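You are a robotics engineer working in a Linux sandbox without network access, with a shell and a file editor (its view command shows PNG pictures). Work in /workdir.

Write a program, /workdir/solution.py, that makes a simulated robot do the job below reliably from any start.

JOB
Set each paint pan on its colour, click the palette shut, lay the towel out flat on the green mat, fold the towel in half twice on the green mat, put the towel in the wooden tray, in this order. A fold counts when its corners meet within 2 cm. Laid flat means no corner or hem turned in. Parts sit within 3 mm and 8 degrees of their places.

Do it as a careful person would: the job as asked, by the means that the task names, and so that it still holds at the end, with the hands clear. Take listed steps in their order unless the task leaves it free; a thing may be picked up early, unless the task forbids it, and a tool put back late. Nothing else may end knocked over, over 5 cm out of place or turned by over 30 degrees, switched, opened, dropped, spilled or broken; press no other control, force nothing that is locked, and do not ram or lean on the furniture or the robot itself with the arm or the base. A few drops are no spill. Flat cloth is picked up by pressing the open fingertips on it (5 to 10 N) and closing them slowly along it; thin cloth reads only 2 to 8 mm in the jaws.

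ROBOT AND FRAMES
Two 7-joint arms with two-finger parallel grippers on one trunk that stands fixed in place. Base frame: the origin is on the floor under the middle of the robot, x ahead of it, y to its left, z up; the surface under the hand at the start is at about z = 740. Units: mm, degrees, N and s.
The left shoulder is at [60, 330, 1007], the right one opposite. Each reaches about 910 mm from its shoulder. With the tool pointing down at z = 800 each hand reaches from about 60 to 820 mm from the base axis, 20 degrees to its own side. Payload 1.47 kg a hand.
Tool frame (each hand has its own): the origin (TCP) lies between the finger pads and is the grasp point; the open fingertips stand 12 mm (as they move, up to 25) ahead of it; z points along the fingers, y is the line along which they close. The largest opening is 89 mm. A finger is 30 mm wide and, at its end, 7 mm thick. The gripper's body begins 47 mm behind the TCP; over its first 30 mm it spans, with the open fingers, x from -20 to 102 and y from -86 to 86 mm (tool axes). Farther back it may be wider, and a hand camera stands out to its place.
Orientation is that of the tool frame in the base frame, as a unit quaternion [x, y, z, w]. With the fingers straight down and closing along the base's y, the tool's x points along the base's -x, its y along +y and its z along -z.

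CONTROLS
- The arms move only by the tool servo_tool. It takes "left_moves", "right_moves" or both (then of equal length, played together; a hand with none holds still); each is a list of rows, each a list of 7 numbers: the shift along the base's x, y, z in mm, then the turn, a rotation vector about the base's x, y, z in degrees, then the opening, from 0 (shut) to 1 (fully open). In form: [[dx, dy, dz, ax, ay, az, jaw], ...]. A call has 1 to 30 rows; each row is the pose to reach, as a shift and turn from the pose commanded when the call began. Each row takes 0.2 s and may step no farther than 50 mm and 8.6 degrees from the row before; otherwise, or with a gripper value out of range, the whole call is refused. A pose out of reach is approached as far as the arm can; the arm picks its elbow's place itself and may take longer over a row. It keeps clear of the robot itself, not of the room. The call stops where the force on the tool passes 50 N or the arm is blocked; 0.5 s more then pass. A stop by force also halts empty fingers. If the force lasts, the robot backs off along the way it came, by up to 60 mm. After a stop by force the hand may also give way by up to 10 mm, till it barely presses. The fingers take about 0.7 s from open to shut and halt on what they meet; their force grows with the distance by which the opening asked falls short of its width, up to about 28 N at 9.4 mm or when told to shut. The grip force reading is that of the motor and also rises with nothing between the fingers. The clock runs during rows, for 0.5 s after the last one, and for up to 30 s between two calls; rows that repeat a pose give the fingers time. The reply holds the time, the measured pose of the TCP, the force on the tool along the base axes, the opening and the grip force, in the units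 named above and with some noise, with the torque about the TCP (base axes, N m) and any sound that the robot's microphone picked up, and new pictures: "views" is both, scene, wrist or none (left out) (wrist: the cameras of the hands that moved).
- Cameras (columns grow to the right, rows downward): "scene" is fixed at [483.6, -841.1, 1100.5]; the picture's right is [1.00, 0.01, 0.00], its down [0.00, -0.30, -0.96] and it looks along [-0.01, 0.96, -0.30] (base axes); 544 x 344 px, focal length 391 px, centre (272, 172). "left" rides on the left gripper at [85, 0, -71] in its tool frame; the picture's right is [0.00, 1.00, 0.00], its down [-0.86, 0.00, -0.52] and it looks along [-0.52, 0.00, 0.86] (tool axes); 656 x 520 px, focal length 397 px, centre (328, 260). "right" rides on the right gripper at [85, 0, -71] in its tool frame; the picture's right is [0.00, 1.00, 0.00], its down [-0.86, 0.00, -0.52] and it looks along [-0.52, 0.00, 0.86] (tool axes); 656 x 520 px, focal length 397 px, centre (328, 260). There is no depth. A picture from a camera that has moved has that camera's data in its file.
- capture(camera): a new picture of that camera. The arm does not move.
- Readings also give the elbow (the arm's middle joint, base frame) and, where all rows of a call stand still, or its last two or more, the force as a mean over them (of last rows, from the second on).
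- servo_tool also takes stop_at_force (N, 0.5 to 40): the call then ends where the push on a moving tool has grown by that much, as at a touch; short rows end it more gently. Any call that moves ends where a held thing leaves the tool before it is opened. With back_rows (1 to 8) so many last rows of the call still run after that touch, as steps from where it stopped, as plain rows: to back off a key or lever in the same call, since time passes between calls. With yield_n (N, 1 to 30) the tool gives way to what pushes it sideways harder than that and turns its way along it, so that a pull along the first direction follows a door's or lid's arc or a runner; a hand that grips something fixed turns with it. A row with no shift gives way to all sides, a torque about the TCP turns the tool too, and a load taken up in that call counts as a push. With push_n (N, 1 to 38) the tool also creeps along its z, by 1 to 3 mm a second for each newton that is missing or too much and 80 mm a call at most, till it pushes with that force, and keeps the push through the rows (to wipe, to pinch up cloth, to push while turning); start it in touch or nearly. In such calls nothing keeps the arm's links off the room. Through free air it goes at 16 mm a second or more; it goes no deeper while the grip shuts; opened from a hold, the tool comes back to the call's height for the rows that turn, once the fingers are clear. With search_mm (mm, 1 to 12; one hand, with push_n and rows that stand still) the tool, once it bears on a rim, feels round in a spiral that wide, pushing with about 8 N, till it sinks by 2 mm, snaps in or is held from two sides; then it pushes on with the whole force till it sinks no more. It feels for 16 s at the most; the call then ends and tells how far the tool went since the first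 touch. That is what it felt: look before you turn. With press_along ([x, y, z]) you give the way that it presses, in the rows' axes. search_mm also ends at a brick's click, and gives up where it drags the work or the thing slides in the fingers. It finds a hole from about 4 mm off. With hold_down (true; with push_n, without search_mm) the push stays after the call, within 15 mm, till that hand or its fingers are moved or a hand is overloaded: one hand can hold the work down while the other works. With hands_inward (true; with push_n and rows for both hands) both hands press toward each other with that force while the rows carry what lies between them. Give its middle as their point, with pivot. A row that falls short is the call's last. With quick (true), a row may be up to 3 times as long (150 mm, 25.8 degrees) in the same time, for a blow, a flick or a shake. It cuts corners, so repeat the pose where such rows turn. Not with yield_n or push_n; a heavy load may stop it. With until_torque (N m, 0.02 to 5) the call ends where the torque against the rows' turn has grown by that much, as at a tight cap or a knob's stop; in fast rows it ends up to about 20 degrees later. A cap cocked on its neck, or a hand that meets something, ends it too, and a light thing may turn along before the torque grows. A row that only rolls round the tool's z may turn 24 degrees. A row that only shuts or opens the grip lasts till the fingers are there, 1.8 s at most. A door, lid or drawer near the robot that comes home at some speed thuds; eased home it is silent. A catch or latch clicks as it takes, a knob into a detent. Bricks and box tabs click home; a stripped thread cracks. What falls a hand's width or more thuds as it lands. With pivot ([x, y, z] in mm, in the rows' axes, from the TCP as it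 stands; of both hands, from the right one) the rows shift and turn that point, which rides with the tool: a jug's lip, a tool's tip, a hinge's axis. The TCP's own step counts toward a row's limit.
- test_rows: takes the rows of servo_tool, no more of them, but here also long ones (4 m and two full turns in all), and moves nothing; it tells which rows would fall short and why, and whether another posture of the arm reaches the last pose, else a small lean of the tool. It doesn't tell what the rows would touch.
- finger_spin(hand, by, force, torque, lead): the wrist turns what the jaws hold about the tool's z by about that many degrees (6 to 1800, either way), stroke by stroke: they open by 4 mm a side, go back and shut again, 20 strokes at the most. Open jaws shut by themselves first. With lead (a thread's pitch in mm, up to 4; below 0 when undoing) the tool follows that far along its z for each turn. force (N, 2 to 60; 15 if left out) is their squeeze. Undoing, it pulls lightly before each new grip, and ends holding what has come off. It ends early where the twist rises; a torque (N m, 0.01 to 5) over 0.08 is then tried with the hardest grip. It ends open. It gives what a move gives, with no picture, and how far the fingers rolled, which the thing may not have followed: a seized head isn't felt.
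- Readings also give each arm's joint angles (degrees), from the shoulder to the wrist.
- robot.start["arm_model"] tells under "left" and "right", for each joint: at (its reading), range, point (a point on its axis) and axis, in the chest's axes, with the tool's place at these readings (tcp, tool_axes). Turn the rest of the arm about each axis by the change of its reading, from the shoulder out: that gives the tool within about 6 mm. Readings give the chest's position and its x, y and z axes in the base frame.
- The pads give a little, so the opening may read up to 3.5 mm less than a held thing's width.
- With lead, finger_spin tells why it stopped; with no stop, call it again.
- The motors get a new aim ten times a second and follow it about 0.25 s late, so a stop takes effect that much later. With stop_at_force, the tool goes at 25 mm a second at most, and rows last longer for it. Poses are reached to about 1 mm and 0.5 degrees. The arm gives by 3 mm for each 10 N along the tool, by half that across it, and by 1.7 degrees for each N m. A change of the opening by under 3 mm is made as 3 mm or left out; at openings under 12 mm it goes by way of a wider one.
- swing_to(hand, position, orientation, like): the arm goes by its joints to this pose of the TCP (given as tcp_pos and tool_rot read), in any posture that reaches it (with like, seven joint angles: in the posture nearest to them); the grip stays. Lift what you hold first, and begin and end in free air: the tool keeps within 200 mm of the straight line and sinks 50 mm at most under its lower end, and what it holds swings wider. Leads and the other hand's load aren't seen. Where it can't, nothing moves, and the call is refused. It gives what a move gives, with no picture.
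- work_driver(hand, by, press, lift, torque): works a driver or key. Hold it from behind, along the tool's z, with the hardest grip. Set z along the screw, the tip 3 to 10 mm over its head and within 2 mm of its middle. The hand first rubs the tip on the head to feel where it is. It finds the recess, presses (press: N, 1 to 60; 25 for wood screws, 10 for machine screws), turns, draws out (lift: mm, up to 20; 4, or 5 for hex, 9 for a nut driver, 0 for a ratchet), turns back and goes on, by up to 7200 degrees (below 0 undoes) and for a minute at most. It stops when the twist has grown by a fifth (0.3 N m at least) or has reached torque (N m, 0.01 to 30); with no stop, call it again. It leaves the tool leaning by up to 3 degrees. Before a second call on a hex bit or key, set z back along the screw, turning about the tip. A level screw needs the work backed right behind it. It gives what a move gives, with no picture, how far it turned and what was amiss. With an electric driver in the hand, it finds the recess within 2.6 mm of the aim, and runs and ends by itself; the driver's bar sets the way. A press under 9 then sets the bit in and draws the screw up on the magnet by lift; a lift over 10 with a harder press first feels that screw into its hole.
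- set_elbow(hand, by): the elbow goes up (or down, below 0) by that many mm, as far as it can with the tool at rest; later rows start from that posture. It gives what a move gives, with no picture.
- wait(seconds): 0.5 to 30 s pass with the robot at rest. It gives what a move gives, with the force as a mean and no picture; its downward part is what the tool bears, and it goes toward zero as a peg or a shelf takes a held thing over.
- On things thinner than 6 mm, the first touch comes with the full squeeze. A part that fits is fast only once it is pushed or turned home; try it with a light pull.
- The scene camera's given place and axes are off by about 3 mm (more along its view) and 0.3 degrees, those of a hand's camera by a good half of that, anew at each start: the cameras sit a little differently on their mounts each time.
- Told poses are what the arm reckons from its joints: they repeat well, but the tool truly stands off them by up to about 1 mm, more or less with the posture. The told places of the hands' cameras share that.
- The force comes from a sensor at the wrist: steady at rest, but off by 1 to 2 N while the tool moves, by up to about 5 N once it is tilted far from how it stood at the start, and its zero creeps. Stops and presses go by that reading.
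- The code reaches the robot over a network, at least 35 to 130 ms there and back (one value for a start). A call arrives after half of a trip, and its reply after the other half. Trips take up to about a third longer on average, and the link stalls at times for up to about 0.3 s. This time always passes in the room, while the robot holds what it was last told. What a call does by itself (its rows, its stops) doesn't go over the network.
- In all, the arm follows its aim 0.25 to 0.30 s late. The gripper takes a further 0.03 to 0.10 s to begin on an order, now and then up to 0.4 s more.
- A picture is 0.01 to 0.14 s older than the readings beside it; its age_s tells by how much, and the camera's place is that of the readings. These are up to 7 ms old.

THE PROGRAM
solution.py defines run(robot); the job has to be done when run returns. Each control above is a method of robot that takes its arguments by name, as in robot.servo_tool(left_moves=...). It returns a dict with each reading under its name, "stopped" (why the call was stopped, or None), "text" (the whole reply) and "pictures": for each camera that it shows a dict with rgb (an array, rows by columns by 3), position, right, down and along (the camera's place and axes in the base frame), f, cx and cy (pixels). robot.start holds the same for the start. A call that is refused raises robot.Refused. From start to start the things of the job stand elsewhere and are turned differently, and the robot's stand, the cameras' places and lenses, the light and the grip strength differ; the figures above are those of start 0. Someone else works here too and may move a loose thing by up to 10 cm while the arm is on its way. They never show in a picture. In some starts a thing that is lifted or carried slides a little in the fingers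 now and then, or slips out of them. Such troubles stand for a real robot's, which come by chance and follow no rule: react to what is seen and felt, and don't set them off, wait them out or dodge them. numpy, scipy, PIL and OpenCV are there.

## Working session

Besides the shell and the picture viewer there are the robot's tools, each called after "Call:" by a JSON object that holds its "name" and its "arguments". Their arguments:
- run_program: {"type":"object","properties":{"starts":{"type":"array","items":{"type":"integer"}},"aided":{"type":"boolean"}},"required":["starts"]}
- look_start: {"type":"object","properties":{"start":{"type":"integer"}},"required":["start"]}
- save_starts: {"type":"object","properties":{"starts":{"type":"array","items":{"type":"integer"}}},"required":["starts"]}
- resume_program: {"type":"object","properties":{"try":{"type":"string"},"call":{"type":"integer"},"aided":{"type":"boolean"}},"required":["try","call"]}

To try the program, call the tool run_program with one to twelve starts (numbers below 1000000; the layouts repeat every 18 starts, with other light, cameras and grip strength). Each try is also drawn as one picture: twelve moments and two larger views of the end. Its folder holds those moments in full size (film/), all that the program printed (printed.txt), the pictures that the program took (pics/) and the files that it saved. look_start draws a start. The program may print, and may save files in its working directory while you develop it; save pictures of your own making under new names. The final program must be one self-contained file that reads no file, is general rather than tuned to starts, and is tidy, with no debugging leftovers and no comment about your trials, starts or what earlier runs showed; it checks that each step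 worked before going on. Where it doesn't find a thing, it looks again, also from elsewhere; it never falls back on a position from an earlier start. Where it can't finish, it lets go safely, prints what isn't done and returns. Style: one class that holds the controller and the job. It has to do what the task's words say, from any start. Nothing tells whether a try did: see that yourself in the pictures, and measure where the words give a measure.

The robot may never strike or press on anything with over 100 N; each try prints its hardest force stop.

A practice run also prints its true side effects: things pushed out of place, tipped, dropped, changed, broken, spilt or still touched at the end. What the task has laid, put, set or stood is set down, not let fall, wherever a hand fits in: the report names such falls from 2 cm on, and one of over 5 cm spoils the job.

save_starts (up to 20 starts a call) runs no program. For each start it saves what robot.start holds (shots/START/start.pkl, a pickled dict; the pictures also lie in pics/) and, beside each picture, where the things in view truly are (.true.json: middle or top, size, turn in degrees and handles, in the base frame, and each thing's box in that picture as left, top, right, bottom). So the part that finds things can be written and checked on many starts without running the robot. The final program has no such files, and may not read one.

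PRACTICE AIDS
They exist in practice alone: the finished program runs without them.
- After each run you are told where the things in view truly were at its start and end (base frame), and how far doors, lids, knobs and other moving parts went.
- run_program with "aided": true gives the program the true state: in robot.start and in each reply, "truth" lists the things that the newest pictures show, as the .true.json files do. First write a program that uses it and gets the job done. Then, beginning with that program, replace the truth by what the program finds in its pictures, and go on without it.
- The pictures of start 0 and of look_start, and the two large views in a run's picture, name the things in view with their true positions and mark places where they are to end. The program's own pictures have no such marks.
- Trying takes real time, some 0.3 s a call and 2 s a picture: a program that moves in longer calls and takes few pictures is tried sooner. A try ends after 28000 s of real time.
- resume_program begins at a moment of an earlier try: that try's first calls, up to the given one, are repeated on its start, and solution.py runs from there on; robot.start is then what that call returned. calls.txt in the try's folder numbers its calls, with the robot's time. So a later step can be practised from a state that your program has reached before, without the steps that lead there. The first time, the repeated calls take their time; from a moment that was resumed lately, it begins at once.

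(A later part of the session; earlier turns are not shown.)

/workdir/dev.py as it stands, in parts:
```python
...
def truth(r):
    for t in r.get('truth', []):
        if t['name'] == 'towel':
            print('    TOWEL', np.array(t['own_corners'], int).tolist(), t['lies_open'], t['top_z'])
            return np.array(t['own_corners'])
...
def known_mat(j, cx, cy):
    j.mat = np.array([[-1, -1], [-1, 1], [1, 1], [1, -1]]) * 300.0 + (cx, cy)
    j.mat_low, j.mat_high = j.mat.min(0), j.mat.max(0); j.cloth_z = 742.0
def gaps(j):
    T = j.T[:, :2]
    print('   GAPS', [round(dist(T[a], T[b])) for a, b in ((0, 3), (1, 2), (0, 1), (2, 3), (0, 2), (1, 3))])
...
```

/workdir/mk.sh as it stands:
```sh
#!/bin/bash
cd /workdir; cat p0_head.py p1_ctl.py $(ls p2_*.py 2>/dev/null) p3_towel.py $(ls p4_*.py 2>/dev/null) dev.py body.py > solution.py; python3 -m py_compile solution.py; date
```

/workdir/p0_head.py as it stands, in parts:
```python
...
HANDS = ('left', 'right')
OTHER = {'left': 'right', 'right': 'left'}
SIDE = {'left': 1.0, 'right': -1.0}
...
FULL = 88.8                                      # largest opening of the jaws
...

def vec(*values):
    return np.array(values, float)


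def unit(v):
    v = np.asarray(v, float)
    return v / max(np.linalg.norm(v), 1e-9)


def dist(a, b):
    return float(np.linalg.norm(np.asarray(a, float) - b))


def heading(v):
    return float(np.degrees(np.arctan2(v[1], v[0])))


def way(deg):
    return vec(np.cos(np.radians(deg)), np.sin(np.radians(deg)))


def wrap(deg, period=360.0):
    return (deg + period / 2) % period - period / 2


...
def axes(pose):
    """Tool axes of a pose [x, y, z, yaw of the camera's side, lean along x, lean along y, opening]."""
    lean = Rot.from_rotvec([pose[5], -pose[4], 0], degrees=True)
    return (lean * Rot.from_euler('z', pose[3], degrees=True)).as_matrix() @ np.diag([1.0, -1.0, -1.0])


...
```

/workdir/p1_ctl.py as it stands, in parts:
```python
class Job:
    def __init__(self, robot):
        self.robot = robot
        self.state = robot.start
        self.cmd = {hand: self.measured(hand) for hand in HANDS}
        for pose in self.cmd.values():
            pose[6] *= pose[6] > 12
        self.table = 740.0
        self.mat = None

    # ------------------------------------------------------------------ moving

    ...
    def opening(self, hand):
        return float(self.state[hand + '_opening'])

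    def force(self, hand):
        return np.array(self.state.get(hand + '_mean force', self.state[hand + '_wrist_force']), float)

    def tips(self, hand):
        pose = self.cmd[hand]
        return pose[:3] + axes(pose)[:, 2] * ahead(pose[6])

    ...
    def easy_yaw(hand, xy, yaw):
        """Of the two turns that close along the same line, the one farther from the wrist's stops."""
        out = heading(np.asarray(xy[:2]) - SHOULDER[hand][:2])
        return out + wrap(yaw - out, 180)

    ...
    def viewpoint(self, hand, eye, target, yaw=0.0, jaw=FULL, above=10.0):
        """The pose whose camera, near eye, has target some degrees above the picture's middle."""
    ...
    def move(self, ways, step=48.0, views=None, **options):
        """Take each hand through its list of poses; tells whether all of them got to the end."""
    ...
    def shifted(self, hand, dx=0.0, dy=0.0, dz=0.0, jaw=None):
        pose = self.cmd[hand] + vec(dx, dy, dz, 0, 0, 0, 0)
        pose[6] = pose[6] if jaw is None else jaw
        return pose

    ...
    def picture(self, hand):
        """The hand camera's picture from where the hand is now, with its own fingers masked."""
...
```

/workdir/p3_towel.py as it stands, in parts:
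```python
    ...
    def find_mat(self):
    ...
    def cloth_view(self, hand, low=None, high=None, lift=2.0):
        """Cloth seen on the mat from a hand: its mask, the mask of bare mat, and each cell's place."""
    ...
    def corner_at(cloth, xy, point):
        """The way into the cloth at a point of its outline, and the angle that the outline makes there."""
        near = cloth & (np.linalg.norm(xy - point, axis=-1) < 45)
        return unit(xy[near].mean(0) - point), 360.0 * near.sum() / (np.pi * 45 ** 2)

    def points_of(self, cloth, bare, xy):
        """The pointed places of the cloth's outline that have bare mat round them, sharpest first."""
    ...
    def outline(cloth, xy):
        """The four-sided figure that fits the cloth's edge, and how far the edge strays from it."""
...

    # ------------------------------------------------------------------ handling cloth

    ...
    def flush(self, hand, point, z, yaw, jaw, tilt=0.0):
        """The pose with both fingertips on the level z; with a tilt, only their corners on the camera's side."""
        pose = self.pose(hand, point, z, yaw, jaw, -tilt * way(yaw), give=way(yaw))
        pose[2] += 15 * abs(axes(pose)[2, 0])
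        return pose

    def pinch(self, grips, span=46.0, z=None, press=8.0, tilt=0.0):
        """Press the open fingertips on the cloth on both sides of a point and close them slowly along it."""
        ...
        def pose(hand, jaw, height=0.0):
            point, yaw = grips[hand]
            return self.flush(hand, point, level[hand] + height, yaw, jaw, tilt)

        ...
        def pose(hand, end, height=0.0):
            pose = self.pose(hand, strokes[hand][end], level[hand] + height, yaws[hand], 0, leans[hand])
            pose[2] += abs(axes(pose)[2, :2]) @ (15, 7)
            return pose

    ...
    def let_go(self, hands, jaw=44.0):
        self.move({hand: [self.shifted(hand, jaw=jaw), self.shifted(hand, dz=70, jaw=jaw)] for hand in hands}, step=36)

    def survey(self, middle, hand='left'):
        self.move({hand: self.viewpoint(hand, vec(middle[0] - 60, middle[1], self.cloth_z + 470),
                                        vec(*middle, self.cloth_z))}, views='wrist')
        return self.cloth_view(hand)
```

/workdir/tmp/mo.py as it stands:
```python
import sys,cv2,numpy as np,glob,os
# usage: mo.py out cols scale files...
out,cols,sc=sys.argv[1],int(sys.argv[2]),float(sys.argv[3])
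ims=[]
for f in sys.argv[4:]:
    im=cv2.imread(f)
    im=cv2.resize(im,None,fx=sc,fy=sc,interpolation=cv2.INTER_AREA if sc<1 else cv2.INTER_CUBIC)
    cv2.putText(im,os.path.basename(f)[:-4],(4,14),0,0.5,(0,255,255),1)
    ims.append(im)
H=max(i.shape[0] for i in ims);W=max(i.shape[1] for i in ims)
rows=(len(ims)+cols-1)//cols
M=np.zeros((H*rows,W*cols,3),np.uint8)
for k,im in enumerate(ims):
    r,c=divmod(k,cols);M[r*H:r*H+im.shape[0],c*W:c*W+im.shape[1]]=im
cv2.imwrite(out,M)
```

View /workdir/tmp/a.png

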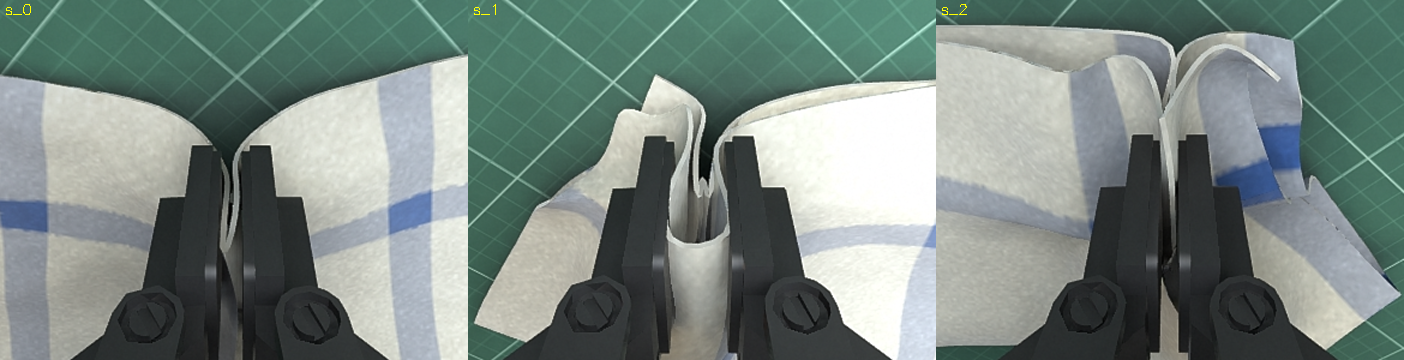

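```bash
cd /workdir && cat > body.py <<'E'
def run(robot):
    j = Job(robot)
    known_mat(j, 490, 305)
    q, _ = j.outline(*j.cloth_view('left')[::2]); print(q)
    S, E = (q[0] + q[3]) / 2, (q[1] + q[2]) / 2
    n = unit(E - S); a = heading(n); u = way(a + 90)
    G = (S + E) / 2
    j.pinch({'left': (G, a)}, span=84, press=8, z=742)
    P = lambda s, h: j.flush('left', G + s * u, 742 + h, a, 0)
    j.move({'left': [P(0, 100), P(40, 195), P(40, 195), P(40, 195)]}, step=30, views='both')
    j.move({'left': [P(-30, 135), P(-130, 40), P(-170, 8)]}, step=25)
    j.let_go(['left'], 50)
    cloth, bare, xy = j.survey((520, 260)); gaps(j)
E
./mk.sh
```

```text
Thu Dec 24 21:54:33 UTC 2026
```

Call:
{"name": "resume_program", "arguments": {"try": "019_start0", "call": 71, "aided": true}}

```text
start 0: the program ran to its end; ended at 193 s after 7 calls; force stops 0; side effects: none; picture: runs/023_start0/film.png
truly, at the start (base frame, mm): pocket palette middle [465.0, -110.0, 745.0], turned -90.0 degrees; paint pan middle [521.0, -86.0, 747.0], turned -2.0 degrees; paint pan middle [461.0, -230.0, 747.0], turned 122.0 degrees; paint pan middle [640.0, -126.0, 747.0], turned -105.0 degrees; paint pan middle [531.0, -196.0, 747.0], turned -78.0 degrees; paint pan middle [614.0, -45.0, 747.0], turned 100.0 degrees; paint pan middle [585.0, -139.0, 747.0], turned -96.0 degrees; paint pan middle [679.0, -187.0, 747.0], turned -143.0 degrees; palette lid middle [585.0, -259.0, 750.0], turned -178.0 degrees; towel middle [754.0, -119.0, 758.0], its own corners [[761.0, -69.0, 754.0], [821.0, -216.0, 741.0], [757.0, -147.0, 772.0], [662.0, -9.0, 741.0]], 26% lying open; green mat top [490.0, 305.0, 742.0], turned 90.0 degrees; cloth tray top [318.0, -150.0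, 745.0], turned -90.0 degrees; wooden tray middle [318.0, -150.0, 752.0], turned -90.0 degrees
truly, at the end (base frame, mm): pocket palette middle [465.0, -110.0, 745.0], turned -90.0 degrees; paint pan middle [521.0, -86.0, 747.0], turned -2.0 degrees; paint pan middle [461.0, -230.0, 747.0], turned 122.0 degrees; paint pan middle [640.0, -126.0, 747.0], turned -105.0 degrees; paint pan middle [531.0, -196.0, 747.0], turned -78.0 degrees; paint pan middle [613.0, -43.0, 747.0], turned 99.0 degrees; paint pan middle [585.0, -139.0, 747.0], turned -96.0 degrees; paint pan middle [679.0, -187.0, 747.0], turned -143.0 degrees; palette lid middle [585.0, -259.0, 750.0], turned -178.0 degrees; towel middle [553.0, 219.0, 749.0], its own corners [[548.0, 289.0, 743.0], [523.0, 322.0, 746.0], [527.0, 334.0, 743.0], [509.0, 305.0, 747.0]], 27% lying open; green mat top [490.0, 305.0, 742.0], turned 90.0 degrees; cloth tray top [318.0, -150.0, 745.0], turned -90.0 degrees; wooden tray middle [318.0, -150.0, 752.0], turned -90.0 degrees
[[567.92687988 106.07312012]
 [676.68054199 209.64820862]
 [394.53475952 493.71328735]
 [285.22442627 388.77557373]]
[1 servo t=178.7 +2.3 real 4] l 480.4 300 805.4 43.9 0.1 0.4 85.6 F[0.2, 0.2, 0.0] g0.1
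[2 servo t=181.1 +2.4 real 7] l 481.5 300.3 757.7 43.8 0.3 0.4 84.8 F[-0.2, 0.2, 5.0] g2.7
[3 servo t=183.5 +2.4 real 11] l 483.6 300.8 768.5 43.8 0.6 0.1 3.6 F[1.3, -1.1, 7.4] g14.4
[4 servo t=186.1 +2.6 real 21] l 453.4 329.5 961.4 43.9 0.1 0.1 3.6 F[-0.3, -0.0, -0.1] g28.1
    TOWEL [[515, 309, 779], [491, 359, 784], [492, 364, 771], [480, 326, 767]] 0.08 969.0
[5 servo t=189.4 +3.3 real 33] l 598.1 177.5 774.2 43.9 0.1 0.1 3.6 F[0.4, -0.3, 1.8] g28.2
[6 servo t=191.1 +1.7 real 7] l 598.1 177.8 844.3 44 0.1 0 49.6 F[0.4, 0.3, -0.3] g0.1
[7 servo t=193.2 +2.1 real 3] l 418.3 261.3 1108.8 0.5 28.6 0 88.8 F[-0.4, 0.0, -0.7] g0.0
    TOWEL [[548, 289, 743], [523, 322, 746], [527, 334, 743], [509, 305, 747]] 0.27 777.0
   GAPS [42, 13, 41, 34, 50, 22]
```

```bash
cd /workdir; R=$(ls -dt runs/* | head -1); python3 tmp/mo.py tmp/a.png 3 0.8 $(ls $R/pics/*.png | tail -3)
```

```text
(no output)
```

View /workdir/tmp/a.png

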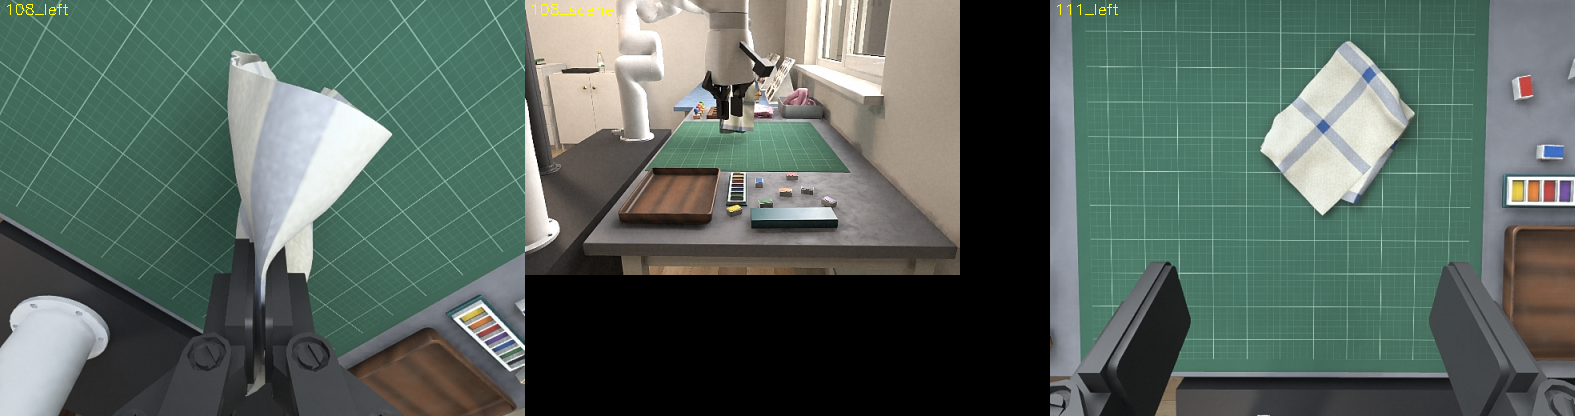

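```bash
cd /workdir && cat > body.py <<'E'
def run(robot):
    j = Job(robot)
    known_mat(j, 490, 305)
    q, _ = j.outline(*j.cloth_view('left')[::2]); print(q)
    S, E = (q[0] + q[3]) / 2, (q[1] + q[2]) / 2
    n = unit(E - S); a = heading(n); u = way(a + 90)
    G = {'left': E - 14 * n, 'right': S + 14 * n}
    j.move({'left': j.flush('left', E + 30 * n, 830, a, 84), 'right': j.flush('right', S - 40 * n, 830, a - 180, 84)})
    j.pinch({'left': (G['left'], a), 'right': (G['right'], a - 180)}, span=84, press=8, z=742)
    P = lambda s, h: {k: j.flush(k, G[k] + s * u + SIDE[k] * n * 1.0, 742 + h, a - 180 * (k == 'right'), 0) for k in HANDS}
    def go(ps, **kw):
        j.move({h: [p[h] for p in ps] for h in HANDS}, **kw)
    go([P(0, 100), P(20, 190), P(20, 190), P(20, 190)], step=30, views='both')
    go([P(-50, 130), P(-150, 40), P(-190, 8)], step=25)
    j.let_go(HANDS, 40)
    j.move({'right': j.pose('right', (450, -200), 950)})
    cloth, bare, xy = j.survey((540, 240)); gaps(j)
E
./mk.sh
```

```text
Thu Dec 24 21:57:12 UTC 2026
```

Call:
{"name": "resume_program", "arguments": {"try": "019_start0", "call": 71, "aided": true}}

```text
start 0: the program ran to its end; ended at 202 s after 9 calls; force stops 0; side effects: none; picture: runs/024_start0/film.png
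truly, at the start (base frame, mm): pocket palette middle [465.0, -110.0, 745.0], turned -90.0 degrees; paint pan middle [521.0, -86.0, 747.0], turned -2.0 degrees; paint pan middle [461.0, -230.0, 747.0], turned 122.0 degrees; paint pan middle [640.0, -126.0, 747.0], turned -105.0 degrees; paint pan middle [531.0, -196.0, 747.0], turned -78.0 degrees; paint pan middle [614.0, -45.0, 747.0], turned 100.0 degrees; paint pan middle [585.0, -139.0, 747.0], turned -96.0 degrees; paint pan middle [679.0, -187.0, 747.0], turned -143.0 degrees; palette lid middle [585.0, -259.0, 750.0], turned -178.0 degrees; towel middle [754.0, -119.0, 758.0], its own corners [[761.0, -69.0, 754.0], [821.0, -216.0, 741.0], [757.0, -147.0, 772.0], [662.0, -9.0, 741.0]], 26% lying open; green mat top [490.0, 305.0, 742.0], turned 90.0 degrees; cloth tray top [318.0, -150.0, 745.0], turned -90.0 degrees; wooden tray middle [318.0, -150.0, 752.0], turned -90.0 degrees
truly, at the end (base frame, mm): pocket palette middle [465.0, -110.0, 745.0], turned -90.0 degrees; paint pan middle [521.0, -86.0, 747.0], turned -2.0 degrees; paint pan middle [461.0, -230.0, 747.0], turned 122.0 degrees; paint pan middle [640.0, -126.0, 747.0], turned -105.0 degrees; paint pan middle [531.0, -196.0, 747.0], turned -78.0 degrees; paint pan middle [613.0, -43.0, 747.0], turned 99.0 degrees; paint pan middle [585.0, -139.0, 747.0], turned -96.0 degrees; paint pan middle [679.0, -187.0, 747.0], turned -143.0 degrees; palette lid middle [585.0, -259.0, 750.0], turned -178.0 degrees; towel middle [568.0, 211.0, 746.0], its own corners [[570.0, 321.0, 743.0], [548.0, 311.0, 747.0], [552.0, 325.0, 746.0], [530.0, 320.0, 750.0]], 27% lying open; green mat top [490.0, 305.0, 742.0], turned 90.0 degrees; cloth tray top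 [318.0, -150.0, 745.0], turned -90.0 degrees; wooden tray middle [318.0, -150.0, 752.0], turned -90.0 degrees
[[567.92687988 106.07312012]
 [676.68054199 209.64820862]
 [394.53475952 493.71328735]
 [285.22442627 388.77557373]]
[1 servo t=180.3 +3.9 real 5] l 557.3 372.2 844.6 43.8 0.2 0.2 85.6 F[0.0, 0.1, 0.0] g0.1 r 397.3 218.7 844.3 -136.3 0.1 0.3 84.4 F[-0.1, 0.0, 0.1] g0.1
[2 servo t=181.6 +1.3 real 1] l 525.5 342.1 805.9 43.8 0.2 0.2 85.6 F[0.1, -0.1, 0.0] g0.1 r 436.2 255.9 806.1 -136.3 0.1 0.1 84.4 F[0.3, -0.2, 0.2] g0.1
[3 servo t=183.9 +2.3 real 7] l 526.7 341.4 758.7 43.9 0.3 0.2 83.2 F[-0.4, 0.3, 5.9] g2.5 r 435.9 256.9 757.9 -136.3 0.1 0.1 84.4 F[-0.1, 0.4, 2.2] g0.5
[4 servo t=186.2 +2.3 real 15] l 527.2 342.4 769.6 43.8 0.2 0.2 13.2 F[-1.6, 0.2, 8.1] g20.8 r 436.1 255.9 768.6 -136.3 0.1 0.3 5.2 F[0.0, 0.3, 6.6] g9.0
[5 servo t=188.9 +2.7 real 26] l 511.4 355.9 956 43.8 0.1 0 4.8 F[-2.4, -2.0, 0.6] g7.3 r 419.8 269.1 957.9 -136.4 3.7 3.8 4 F[2.2, 2.1, -0.2] g27.8
    TOWEL [[538, 325, 773], [504, 344, 780], [507, 354, 767], [501, 335, 756]] 0.06 964.0
[6 servo t=192.7 +3.8 real 19] l 658.6 204.2 778.3 43.8 0.2 0.2 4.4 F[-2.9, -0.5, 6.5] g27.8 r 567 118.5 775.7 -136.2 0.1 0.4 4 F[1.8, 1.7, 1.6] g27.9
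[7 servo t=196.2 +3.5 real 13] l 657.3 205.6 844.7 43.8 0.1 0 40 F[0.0, -0.1, 0.2] g0.1 r 566.6 119.1 843.6 -136.3 -0 0.1 40 F[0.0, 0.1, 0.2] g0.1
[8 servo t=198.6 +2.4 real 5] r 449.3 -200.6 972.8 -136.3 -0 0.1 40 F[0.1, 0.2, 0.2] g0.0
[9 servo t=201.6 +3.0 real 7] l 439.4 239.7 1108.9 0.5 28.4 -0.1 88.4 F[-0.5, -0.3, -0.5] g0.0
    TOWEL [[570, 321, 743], [548, 311, 747], [552, 325, 746], [530, 320, 750]] 0.27 761.0
   GAPS [40, 15, 24, 23, 18, 20]
```

```bash
cd /workdir; R=$(ls -dt runs/* | head -1); python3 tmp/mo.py tmp/a.png 3 0.8 $(ls $R/pics/*t.png | tail -3)
```

```text
(no output)
```

View /workdir/tmp/a.png

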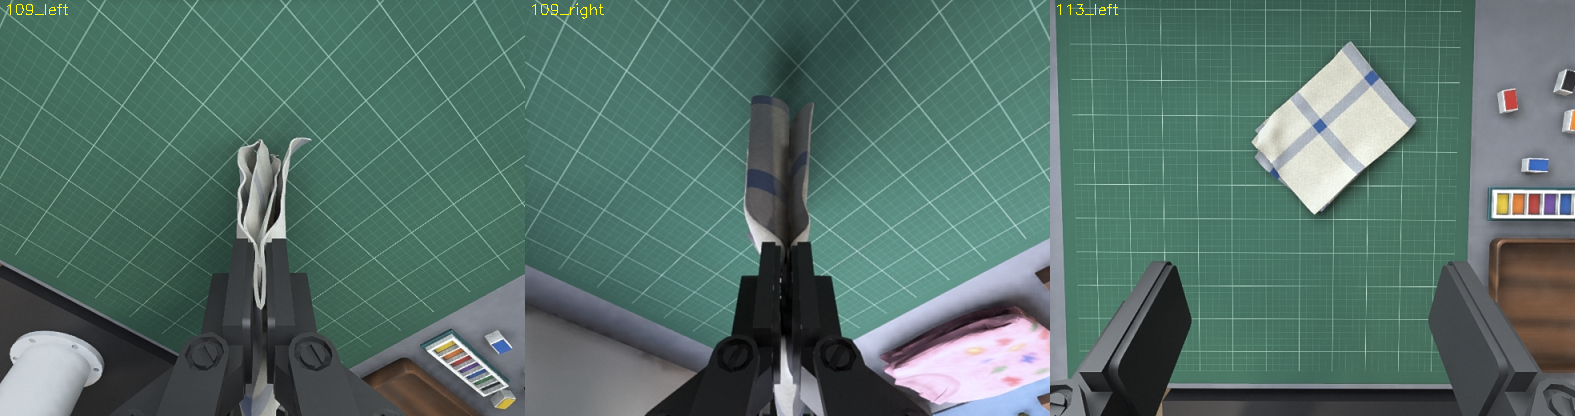

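```bash
cd /workdir && python3 - <<'E'
s=open('p0_head.py').read()
s=s.replace('''def vec(*values):''','''class Mishap(Exception):
    """A try at a step went wrong; the step can be begun again."""


def vec(*values):''')
open('p0_head.py','w').write(s)
s=open('p3_towel.py').read()
a=s.index("    # ------------------------------------------------------------------ handling cloth")
s=s[:a]+'''    def survey(self, middle):
        self.move({'left': self.viewpoint('left', vec(middle[0] - 60, middle[1], self.cloth_z + 470),
                                          vec(*middle, self.cloth_z)),
                   'right': self.pose('right', (420, self.mat_low[1] - 230), 980, -45)}, views='wrist')
        return self.cloth_view('left')

    # ------------------------------------------------------------------ handling cloth

    def flush(self, hand, point, z, yaw, jaw):
        """The pose that has both fingertips on the level z."""
        pose = self.pose(hand, point, z, yaw, jaw, give=way(yaw))
        pose[2] += 15 * abs(axes(pose)[2, 0])
        return pose

    def pinch(self, grips, span=46.0, z=None, press=8.0):
        """Press the open fingertips on the cloth on both sides of a point and close them slowly along it."""
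        level = {hand: self.cloth_z if z is None else z for hand in grips}

        def pose(hand, jaw, height=0.0, rub=0.0):
            point, yaw = grips[hand]
            return self.flush(hand, point + rub * way(yaw), level[hand] + height, yaw, jaw)

        self.move({hand: [pose(hand, span, 50), pose(hand, span, 14), pose(hand, span, 5)] + [pose(hand, span)] * 3
                   for hand in grips}, step=[48] + [30] * 5)
        for hand in grips:
            level[hand] -= np.clip(0.3 * (press - self.force(hand)[2]), -6, 6)
        jaws = (*np.linspace(span, 13, int(span / 9)), 0, 0, 0)
        self.move({hand: [pose(hand, jaw, rub=0.6 * (-1) ** k) for k, jaw in enumerate(jaws)] for hand in grips})

    def slide(self, strokes, press=4.0):
        """Press the shut fingertips on the cloth and draw it along, from the first point of a stroke to the second."""
        level = {hand: self.cloth_z for hand in strokes}
        yaws = {hand: self.easy_yaw(hand, a, heading(b - a) + 90) for hand, (a, b) in strokes.items()}
        if len(strokes) == 2:
            yaws = {hand: SIDE[hand] * 90 + wrap(yaw - 90, 180) for hand, yaw in yaws.items()}
        leans = {hand: max((self.pose(hand, p, self.cloth_z, yaws[hand], 0)[4:6] for p in stroke), key=np.linalg.norm)
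                 for hand, stroke in strokes.items()}

        def pose(hand, end, height=0.0):
            pose = self.pose(hand, strokes[hand][end], level[hand] + height, yaws[hand], 0, leans[hand])
            pose[2] += abs(axes(pose)[2, :2]) @ (15, 7)
            return pose

        self.move({hand: [pose(hand, 0, 60), pose(hand, 0, 14), pose(hand, 0, 5)] + [pose(hand, 0)] * 3
                   for hand in strokes}, step=[48] + [30] * 5)
        for hand in strokes:
            level[hand] -= np.clip(0.3 * (press - self.force(hand)[2]), -6, 4)
        self.move({hand: [pose(hand, 0), pose(hand, 1), pose(hand, 1), pose(hand, 1, 45)] for hand in strokes},
                  step=[16, 16, 16, 30])

    def carry(self, ways, **options):
        """Move with cloth in the shut jaws, and make sure that it is still there."""
        self.move(ways, **options)
        if any(self.cmd[hand][6] == 0 and self.opening(hand) < 0.7 for hand in ways):
            raise Mishap('the towel slipped out')

    def let_go(self, hands, jaw=44.0):
        self.move({hand: [self.shifted(hand, dz=1.5, jaw=jaw), self.shifted(hand, dz=3, jaw=jaw),
                          self.shifted(hand, dz=70, jaw=jaw)] for hand in hands}, step=36)

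    def take_corner(self, hand, point, inward):
        """Look at a corner from close by and pinch a pleat across it, well clear of its tip."""
        yaw = self.easy_yaw(hand, point, heading(inward) + 90)
        self.move({hand: self.flush(hand, point + 30 * inward, self.cloth_z + 90, yaw, 46)}, views='wrist')
        found = [p for p in self.points_of(*self.cloth_view(hand, point - 130, point + 130)) if dist(p[0], point) < 60]
        print('corner', hand, point.round(), inward.round(2), found)
        if not found:
            raise Mishap('the corner is not where it was seen')
        point, inward, _ = min(found, key=lambda p: dist(p[0], point))
        yaw += wrap(heading(inward) + 90 - yaw, 180)
        self.pinch({hand: (point + 44 * inward, yaw)})
        self.facing[hand] = wrap(yaw - heading(inward))
        self.carry({hand: self.shifted(hand, dz=40)})

    def trail(self, hand):
        """Hang the towel from one hand and draw its lowest tip out on the mat; returns the tip and the way in."""
        free, side = OTHER[hand], SIDE[hand]
        start = vec(self.mat_low[0] + 240, max(self.mat_low[1], -80) + (30 if hand == 'left' else 250))
        top = 510.0
        if self.cmd[free][6] == 0:
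            self.carry({hand: self.pose(hand, start, self.cloth_z + 400),
                        free: self.pose(free, start - (0, side * 190), self.cloth_z + 270)})
            self.move({free: self.shifted(free, jaw=FULL)})
        watch = self.viewpoint(free, vec(start[0] - 30, start[1] - side * 310, self.cloth_z + 400),
                               vec(start[0], start[1] + side * 90, self.cloth_z), above=0)
        self.carry({hand: [self.pose(hand, start, self.cloth_z + top)] * 4, free: watch}, views='wrist')
        cloth, bare, xy = self.cloth_view(free)
        eye = self.picture(free)['position']
        length = 300.0
        if cloth.sum() > 300:
            seen_at = xy[cloth][np.argmax(-side * xy[cloth][:, 1])]
            share = (start[1] - eye[1]) / (seen_at[1] - eye[1])
            length = float(np.clip(top - (eye[2] - self.cloth_z) * (1 - share), 200, 480))
        print('length', length)
        for _ in range(3):
            path = [(0, 25), (70, -20), (230, -160), (280, -170)]
            self.carry({hand: [self.pose(hand, start + (0, side * s), self.cloth_z + max(length + h, 50))
                               for s, h in path]}, step=40)
            cloth, bare, xy = self.cloth_view(free)
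            if cloth.sum() > 300:
                tip = xy[cloth][np.argmax(-side * xy[cloth][:, 1])]
                print('tip', tip, self.tips(hand), self.corner_at(cloth, xy, tip))
                if side * (self.tips(hand)[1] - tip[1]) > 170:
                    return tip, self.corner_at(cloth, xy, tip)[0]
            self.carry({hand: self.pose(hand, start, self.cloth_z + length + 25)})
            length -= 70
        raise Mishap('no corner of the towel came to lie on the mat')

    def abreast(self, right, span, height, inward):
        """Poses of both hands side by side, each turned so that the cloth leaves it the given way."""
        poses = {}
        for hand in HANDS:
            point = right + (0, span * (hand == 'left'))
            yaw = wrap(inward * -SIDE[hand] + self.facing[hand])
            poses[hand] = self.pose(hand, point, self.cloth_z + height, yaw)
        return poses

    def stretch(self, right, span, height, inward):
        """Raise both hands and part them until the cloth between them is taut; returns their distance."""
        while span < 450:
            self.carry({hand: [pose] * 3 for hand, pose in self.abreast(right, span, height, inward).items()})
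            pull = (self.force('right') - self.force('left'))[1] / 2
            print('stretch', span, pull)
            if pull > 0.6:
                return span - min(3 * pull, 8)
            span += 10 if pull > 0.3 else 16
        return span

    def lay(self, right, span, drop, inward):
        """Lay the sheet that hangs between the hands down so that it trails from them the given way."""
        back = np.sign(way(inward)[0] + 1e-3 * (inward < 90) - 1e-3 * (inward >= 90))
        path = [(drop + 85, drop + 30), (drop - 35, drop - 45), (70, 55), (15, 25), (0, 5)]
        poses = [self.abreast(right + (back * s, 0), span, h, inward) for s, h in path]
        self.carry({hand: [pose[hand] for pose in poses] for hand in HANDS}, step=36)

    # ------------------------------------------------------------------ spreading the towel

    def spread(self, hand):
        """From any hold on the towel: find two opposite corners, then a long hem, and lay the towel down by it."""
        y = max(self.mat_low[1] + 75, 20)
        for turn in range(5):
            self.take_corner(OTHER[hand], *self.trail(hand))
            hand = OTHER[hand]
            if turn:
                span = self.stretch(vec(290, y), 300, 275, 90)
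                if span > 335:
                    break
        else:
            raise Mishap('no two opposite corners were found')
        self.lay(vec(600, y), span, 235, 90)
        self.let_go(['left'])
        self.move({'left': self.viewpoint('left', vec(420, y + 260, self.cloth_z + 470), vec(480, y + 260, self.cloth_z))},
                  views='wrist')
        points = [p for p in self.points_of(*self.cloth_view('left')) if p[0][0] < 480 and 270 < dist(p[0], (600, y)) < 420]
        print(points)
        if not points:
            raise Mishap('the corner at the end of the long hem is hidden')
        self.take_corner('left', *max(points, key=lambda p: dist(p[0], (600, y)))[:2])
        self.carry({'left': self.pose('left', (540, y + 270), 900), 'right': self.pose('right', (600, y), 900)})
        span = self.stretch(vec(650, y), 270, 310, 45)
        self.lay(vec(305, y), span, 260, 45)
        self.let_go(HANDS)
        return y
'''
open('p3_towel.py','w').write(s)
s=open('p1_ctl.py').read()
s=s.replace("        self.mat = None\n","        self.mat = None\n        self.facing = {}\n")
open('p1_ctl.py','w').write(s)
E
cat > body.py <<'E'
def run(robot):
    j = Job(robot)
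    T = truth(robot.start)
    H = np.array([t for t in robot.start['truth'] if t['name'] == 'towel'][0]['centre'])[:2]
    j.move({'right': j.pose('right', (450, -300), 950, 30, 36)})
    j.find_mat()
    p = H + (-45, 20)
    j.move({'left': j.pose('left', (400, 520), 1050), 'right': j.flush('right', p, 850, 20, 60)})
    j.pinch({'right': (p, 20)}, span=60, z=746)
    j.carry({'right': [j.pose('right', p, 900), j.pose('right', p + (-70, 70), 1100)]})
    y = j.spread('right')
    cloth, bare, xy = j.survey((440, y + 160))
    q, st = j.outline(cloth, xy); print(q, st)
    a = unit(q[1] + q[2] - q[0] - q[3]); u = unit(q[2] - q[1])
    R, L = q[1] - 20 * a + 24 * u, q[2] - 20 * a - 24 * u
    j.slide({'right': (R, R + (115, -2)), 'left': (L, L + (115, 2))})
    cloth, bare, xy = j.survey((510, y + 160))
    q, st = j.outline(cloth, xy); print(q, st)
E
./mk.sh
```

```text
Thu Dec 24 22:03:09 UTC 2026
```

```bash
cd /workdir && cat mk.sh && cat p0_head.py p1_ctl.py
```

```text
#!/bin/bash
cd /workdir; cat p0_head.py p1_ctl.py $(ls p2_*.py 2>/dev/null) p3_towel.py $(ls p4_*.py 2>/dev/null) dev.py body.py > solution.py; python3 -m py_compile solution.py; date
"""Fill and shut a paint palette, then spread, fold and put away a towel."""
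import cv2
import numpy as np
from scipy import ndimage, optimize
from scipy.spatial.transform import Rotation as Rot

HANDS = ('left', 'right')
OTHER = {'left': 'right', 'right': 'left'}
SIDE = {'left': 1.0, 'right': -1.0}
SHOULDER = {'left': np.array([60.0, 330.0, 1007.0]), 'right': np.array([60.0, -330.0, 1007.0])}
FULL = 88.8                                      # largest opening of the jaws
EYE = np.array([85.0, 0.0, -71.0])               # hand camera in the tool frame
GAZE = np.array([-0.515, 0.0, 0.857])            # and the way it looks
TOWEL = (400.0, 300.0)


class Unfinished(Exception):
    """A step of the job could not be done."""


class Mishap(Exception):
    """A try at a step went wrong; the step can be begun again."""


def vec(*values):
    return np.array(values, float)


def unit(v):
    v = np.asarray(v, float)
    return v / max(np.linalg.norm(v), 1e-9)


def dist(a, b):
    return float(np.linalg.norm(np.asarray(a, float) - b))


def heading(v):
    return float(np.degrees(np.arctan2(v[1], v[0])))


def way(deg):
    return vec(np.cos(np.radians(deg)), np.sin(np.radians(deg)))


def wrap(deg, period=360.0):
    return (deg + period / 2) % period - period / 2


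def disc(radius):
    return cv2.getStructuringElement(cv2.MORPH_ELLIPSE, (2 * radius + 1, 2 * radius + 1))


def opened(mask, radius):
    return cv2.morphologyEx(mask.astype(np.uint8), cv2.MORPH_OPEN, disc(radius)) > 0


def closed(mask, radius):
    return cv2.morphologyEx(mask.astype(np.uint8), cv2.MORPH_CLOSE, disc(radius)) > 0


def grown(mask, radius):
    return cv2.dilate(mask.astype(np.uint8), disc(radius)) > 0


def largest(mask):
    labels, count = ndimage.label(mask)
    if count == 0:
        return mask
    return labels == 1 + np.argmax(np.bincount(labels.ravel())[1:])


def axes(pose):
    """Tool axes of a pose [x, y, z, yaw of the camera's side, lean along x, lean along y, opening]."""
    lean = Rot.from_rotvec([pose[5], -pose[4], 0], degrees=True)
    return (lean * Rot.from_euler('z', pose[3], degrees=True)).as_matrix() @ np.diag([1.0, -1.0, -1.0])


def ahead(opening):
    """How far the fingertips stand ahead of the TCP; they swing on a link as they close."""
    return np.sqrt(55.0 ** 2 - (opening / 2 - 8.9) ** 2) - 30.0


def project(pic, points):
    d = np.asarray(points, float) - pic['position']
    depth = np.maximum(d @ pic['along'], 1.0)
    return np.stack([pic['cx'] + pic['f'] * (d @ pic['right']) / depth,
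                     pic['cy'] + pic['f'] * (d @ pic['down']) / depth], -1)


def on_plane(pic, pixels, z):
    px = np.asarray(pixels, float)
    ray = (pic['along'] + (px[..., :1] - pic['cx']) / pic['f'] * pic['right']
           + (px[..., 1:] - pic['cy']) / pic['f'] * pic['down'])
    return (pic['position'] + ray * (z - pic['position'][2]) / ray[..., 2:])[..., :2]


def plan_view(pic, low, high, z, cell=1.0):
    """The picture as it falls on the level plane z: colours, where it is valid, and each cell's place."""
    x, y = np.meshgrid(np.arange(low[0], high[0], cell), np.arange(low[1], high[1], cell), indexing='ij')
    px = project(pic, np.dstack([x, y, np.full_like(x, z)])).astype(np.float32) - 0.5
    rgb = cv2.remap(pic['rgb'].astype(np.float32), px, None, cv2.INTER_LINEAR)
    seen = cv2.remap(pic['clear'].astype(np.uint8), px, None, cv2.INTER_NEAREST) > 0
    return rgb, seen, np.dstack([x, y])


def chroma(rgb):
    """Log ratios of green to red and of green to blue, which shade leaves alone."""
    log = np.log(np.asarray(rgb, np.float32) + 6.0)
    return np.stack([log[..., 1] - log[..., 0], log[..., 1] - log[..., 2]], -1)


class Job:
    def __init__(self, robot):
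        self.robot = robot
        self.state = robot.start
        self.cmd = {hand: self.measured(hand) for hand in HANDS}
        for pose in self.cmd.values():
            pose[6] *= pose[6] > 12
        self.table = 740.0
        self.mat = None
        self.facing = {}

    # ------------------------------------------------------------------ moving

    def measured(self, hand):
        frame = Rot.from_quat(self.state[hand + '_tool_rot']).as_matrix()
        place = np.array(self.state[hand + '_tcp_pos'], float)
        lean = unit(frame[:2, 2]) * np.degrees(np.arccos(np.clip(-frame[2, 2], -1, 1)))
        side = Rot.from_rotvec([lean[1], -lean[0], 0], degrees=True).inv().apply(frame[:, 0])
        guess = heading(place - SHOULDER[hand]) + SIDE[hand] * self.state[hand + '_joint angles'][6]
        return vec(*place, guess + wrap(heading(side) - guess), *lean, self.opening(hand))

    def opening(self, hand):
        return float(self.state[hand + '_opening'])

    def force(self, hand):
        return np.array(self.state.get(hand + '_mean force', self.state[hand + '_wrist_force']), float)

    def tips(self, hand):
        pose = self.cmd[hand]
        return pose[:3] + axes(pose)[:, 2] * ahead(pose[6])

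    @staticmethod
    def reaches(hand, pose):
        along = axes(pose)[:, 2]
        wrist = pose[:3] - 247 * along - SHOULDER[hand]
        return np.linalg.norm(wrist - 76 * unit(wrist - along * (wrist @ along))) < 634

    @staticmethod
    def easy_yaw(hand, xy, yaw):
        """Of the two turns that close along the same line, the one farther from the wrist's stops."""
        out = heading(np.asarray(xy[:2]) - SHOULDER[hand][:2])
        return out + wrap(yaw - out, 180)

    def pose(self, hand, xy, z, yaw=None, jaw=None, lean=(0, 0), give=None):
        """The pose with the fingertips at xy, z. Where reach is short, the tool leans along give."""
        yaw = self.cmd[hand][3] if yaw is None else yaw
        jaw = self.cmd[hand][6] if jaw is None else jaw
        out = unit(np.asarray(xy[:2]) - SHOULDER[hand][:2])
        give = out if give is None else unit(give) * np.sign(out @ give)
        pose = vec(0, 0, 0, yaw, *lean, jaw)
        for _ in range(80):
            pose[:3] = vec(xy[0], xy[1], z) - axes(pose)[:, 2] * ahead(jaw)
            if self.reaches(hand, pose):
                break
            pose[4:6] += give
        return pose

    def viewpoint(self, hand, eye, target, yaw=0.0, jaw=FULL, above=10.0):
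        """The pose whose camera, near eye, has target some degrees above the picture's middle."""
        gaze = Rot.from_euler('y', above, degrees=True).apply(GAZE)
        eye, pose = np.array(eye, float), vec(0, 0, 0, yaw, 0, 0, jaw)
        for _ in range(60):
            for _ in range(8):
                pose[4:6] += np.degrees(unit(target - eye) - axes(pose) @ gaze)[:2]
            pose[:3] = eye - axes(pose) @ EYE
            if self.reaches(hand, pose):
                break
            eye += 8 * unit(SHOULDER[hand] - eye)
        return pose

    def call(self, name, **args):
        self.state = getattr(self.robot, name)(**args)
        return self.state

    def move(self, ways, step=48.0, views=None, **options):
        """Take each hand through its list of poses; tells whether all of them got to the end."""
        ways = {hand: np.atleast_2d(np.array(poses, float)) for hand, poses in ways.items()}
        count = max(len(poses) for poses in ways.values())
        last = {hand: self.cmd[hand] for hand in ways}
        path = {hand: [] for hand in ways}
        for k, length in enumerate(np.broadcast_to(step, count)):
            goal = {hand: poses[min(k, len(poses) - 1)] for hand, poses in ways.items()}
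            rows = max(max(dist(goal[h][:3], last[h][:3]) / length, dist(goal[h][3:6], last[h][3:6]) / 8.0)
                       for h in ways)
            rows = max(1, int(np.ceil(rows - 1e-6)))
            for hand in ways:
                path[hand] += list(np.linspace(last[hand], goal[hand], rows + 1)[1:])
            last = goal
        while True:
            size = min(30, *(len(poses) for poses in path.values()))
            while any(dist(p[3:6], self.cmd[h][3:6]) > 170 for h in path for p in path[h][:size]):
                size -= 1
            part = {hand: poses[:size] for hand, poses in path.items()}
            path = {hand: poses[size:] for hand, poses in path.items()}
            final = not any(len(poses) for poses in path.values())
            if not self.play(part, **options, **({'views': views} if views and final else {})):
                return False
            if final:
                return True

    def play(self, part, **options):
        rows = {}
        for hand, poses in part.items():
            back = axes(self.cmd[hand]).T
            rows[hand + '_moves'] = [
                [float(v) for v in (*(p[:3] - self.cmd[hand][:3]),
                                    *Rot.from_matrix(axes(p) @ back).as_rotvec(degrees=True),
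                                    np.clip(p[6] / FULL, 0, 1))] for p in poses]
        reply = self.call('servo_tool', **rows, **options)
        whole = not reply['stopped'] and 'out of reach' not in reply['text']
        for hand, poses in part.items():
            self.cmd[hand] = poses[-1].copy()
            if not whole or 'push_n' in options:
                self.cmd[hand][:6] = self.measured(hand)[:6]
        return whole

    def shifted(self, hand, dx=0.0, dy=0.0, dz=0.0, jaw=None):
        pose = self.cmd[hand] + vec(dx, dy, dz, 0, 0, 0, 0)
        pose[6] = pose[6] if jaw is None else jaw
        return pose

    def pause(self, hands, rows=2, views=None):
        self.move({hand: [self.cmd[hand]] * rows for hand in hands}, views=views)

    # ------------------------------------------------------------------ seeing

    def picture(self, hand):
        """The hand camera's picture from where the hand is now, with its own fingers masked."""
        pictures = self.state.get('pictures') or {}
        pic = dict(pictures[hand] if hand in pictures else self.robot.capture(camera=hand)['pictures'][hand])
        for key in ('position', 'right', 'down', 'along'):
            pic[key] = np.array(pic[key], float)
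        pic['clear'] = self.finger_mask(pic, self.opening(hand))
        return pic

    @staticmethod
    def finger_mask(pic, opening):
        lens = dict(pic, position=EYE, right=vec(0, 1, 0), down=np.cross(GAZE, [0, 1, 0]), along=GAZE)
        clear = np.ones(pic['rgb'].shape[:2], np.uint8)
        half, end = opening / 2, ahead(opening)
        for sign in (-1, 1):
            for solid in ([(16, half - 1, end + 1), (16, half + 8, end + 1), (16, half - 1, end - 50), (16, half + 8, end - 50)],
                          [(16, half, end - 19), (16, half + 12, end - 19), (16, half, end - 50), (16, half + 13, end - 50)],
                          [(15, half + 2, end - 42), (15, half + 18, end - 44), (15, 14, -66), (15, 42, -66)]):
                points = [(s * x, sign * y, z) for x, y, z in solid for s in (-1, 1)]
                cv2.fillConvexPoly(clear, cv2.convexHull(project(lens, points).astype(np.int32)), 0)
        clear[[0, -1]] = 0
        clear[:, [0, -1]] = 0
        return clear > 0
```

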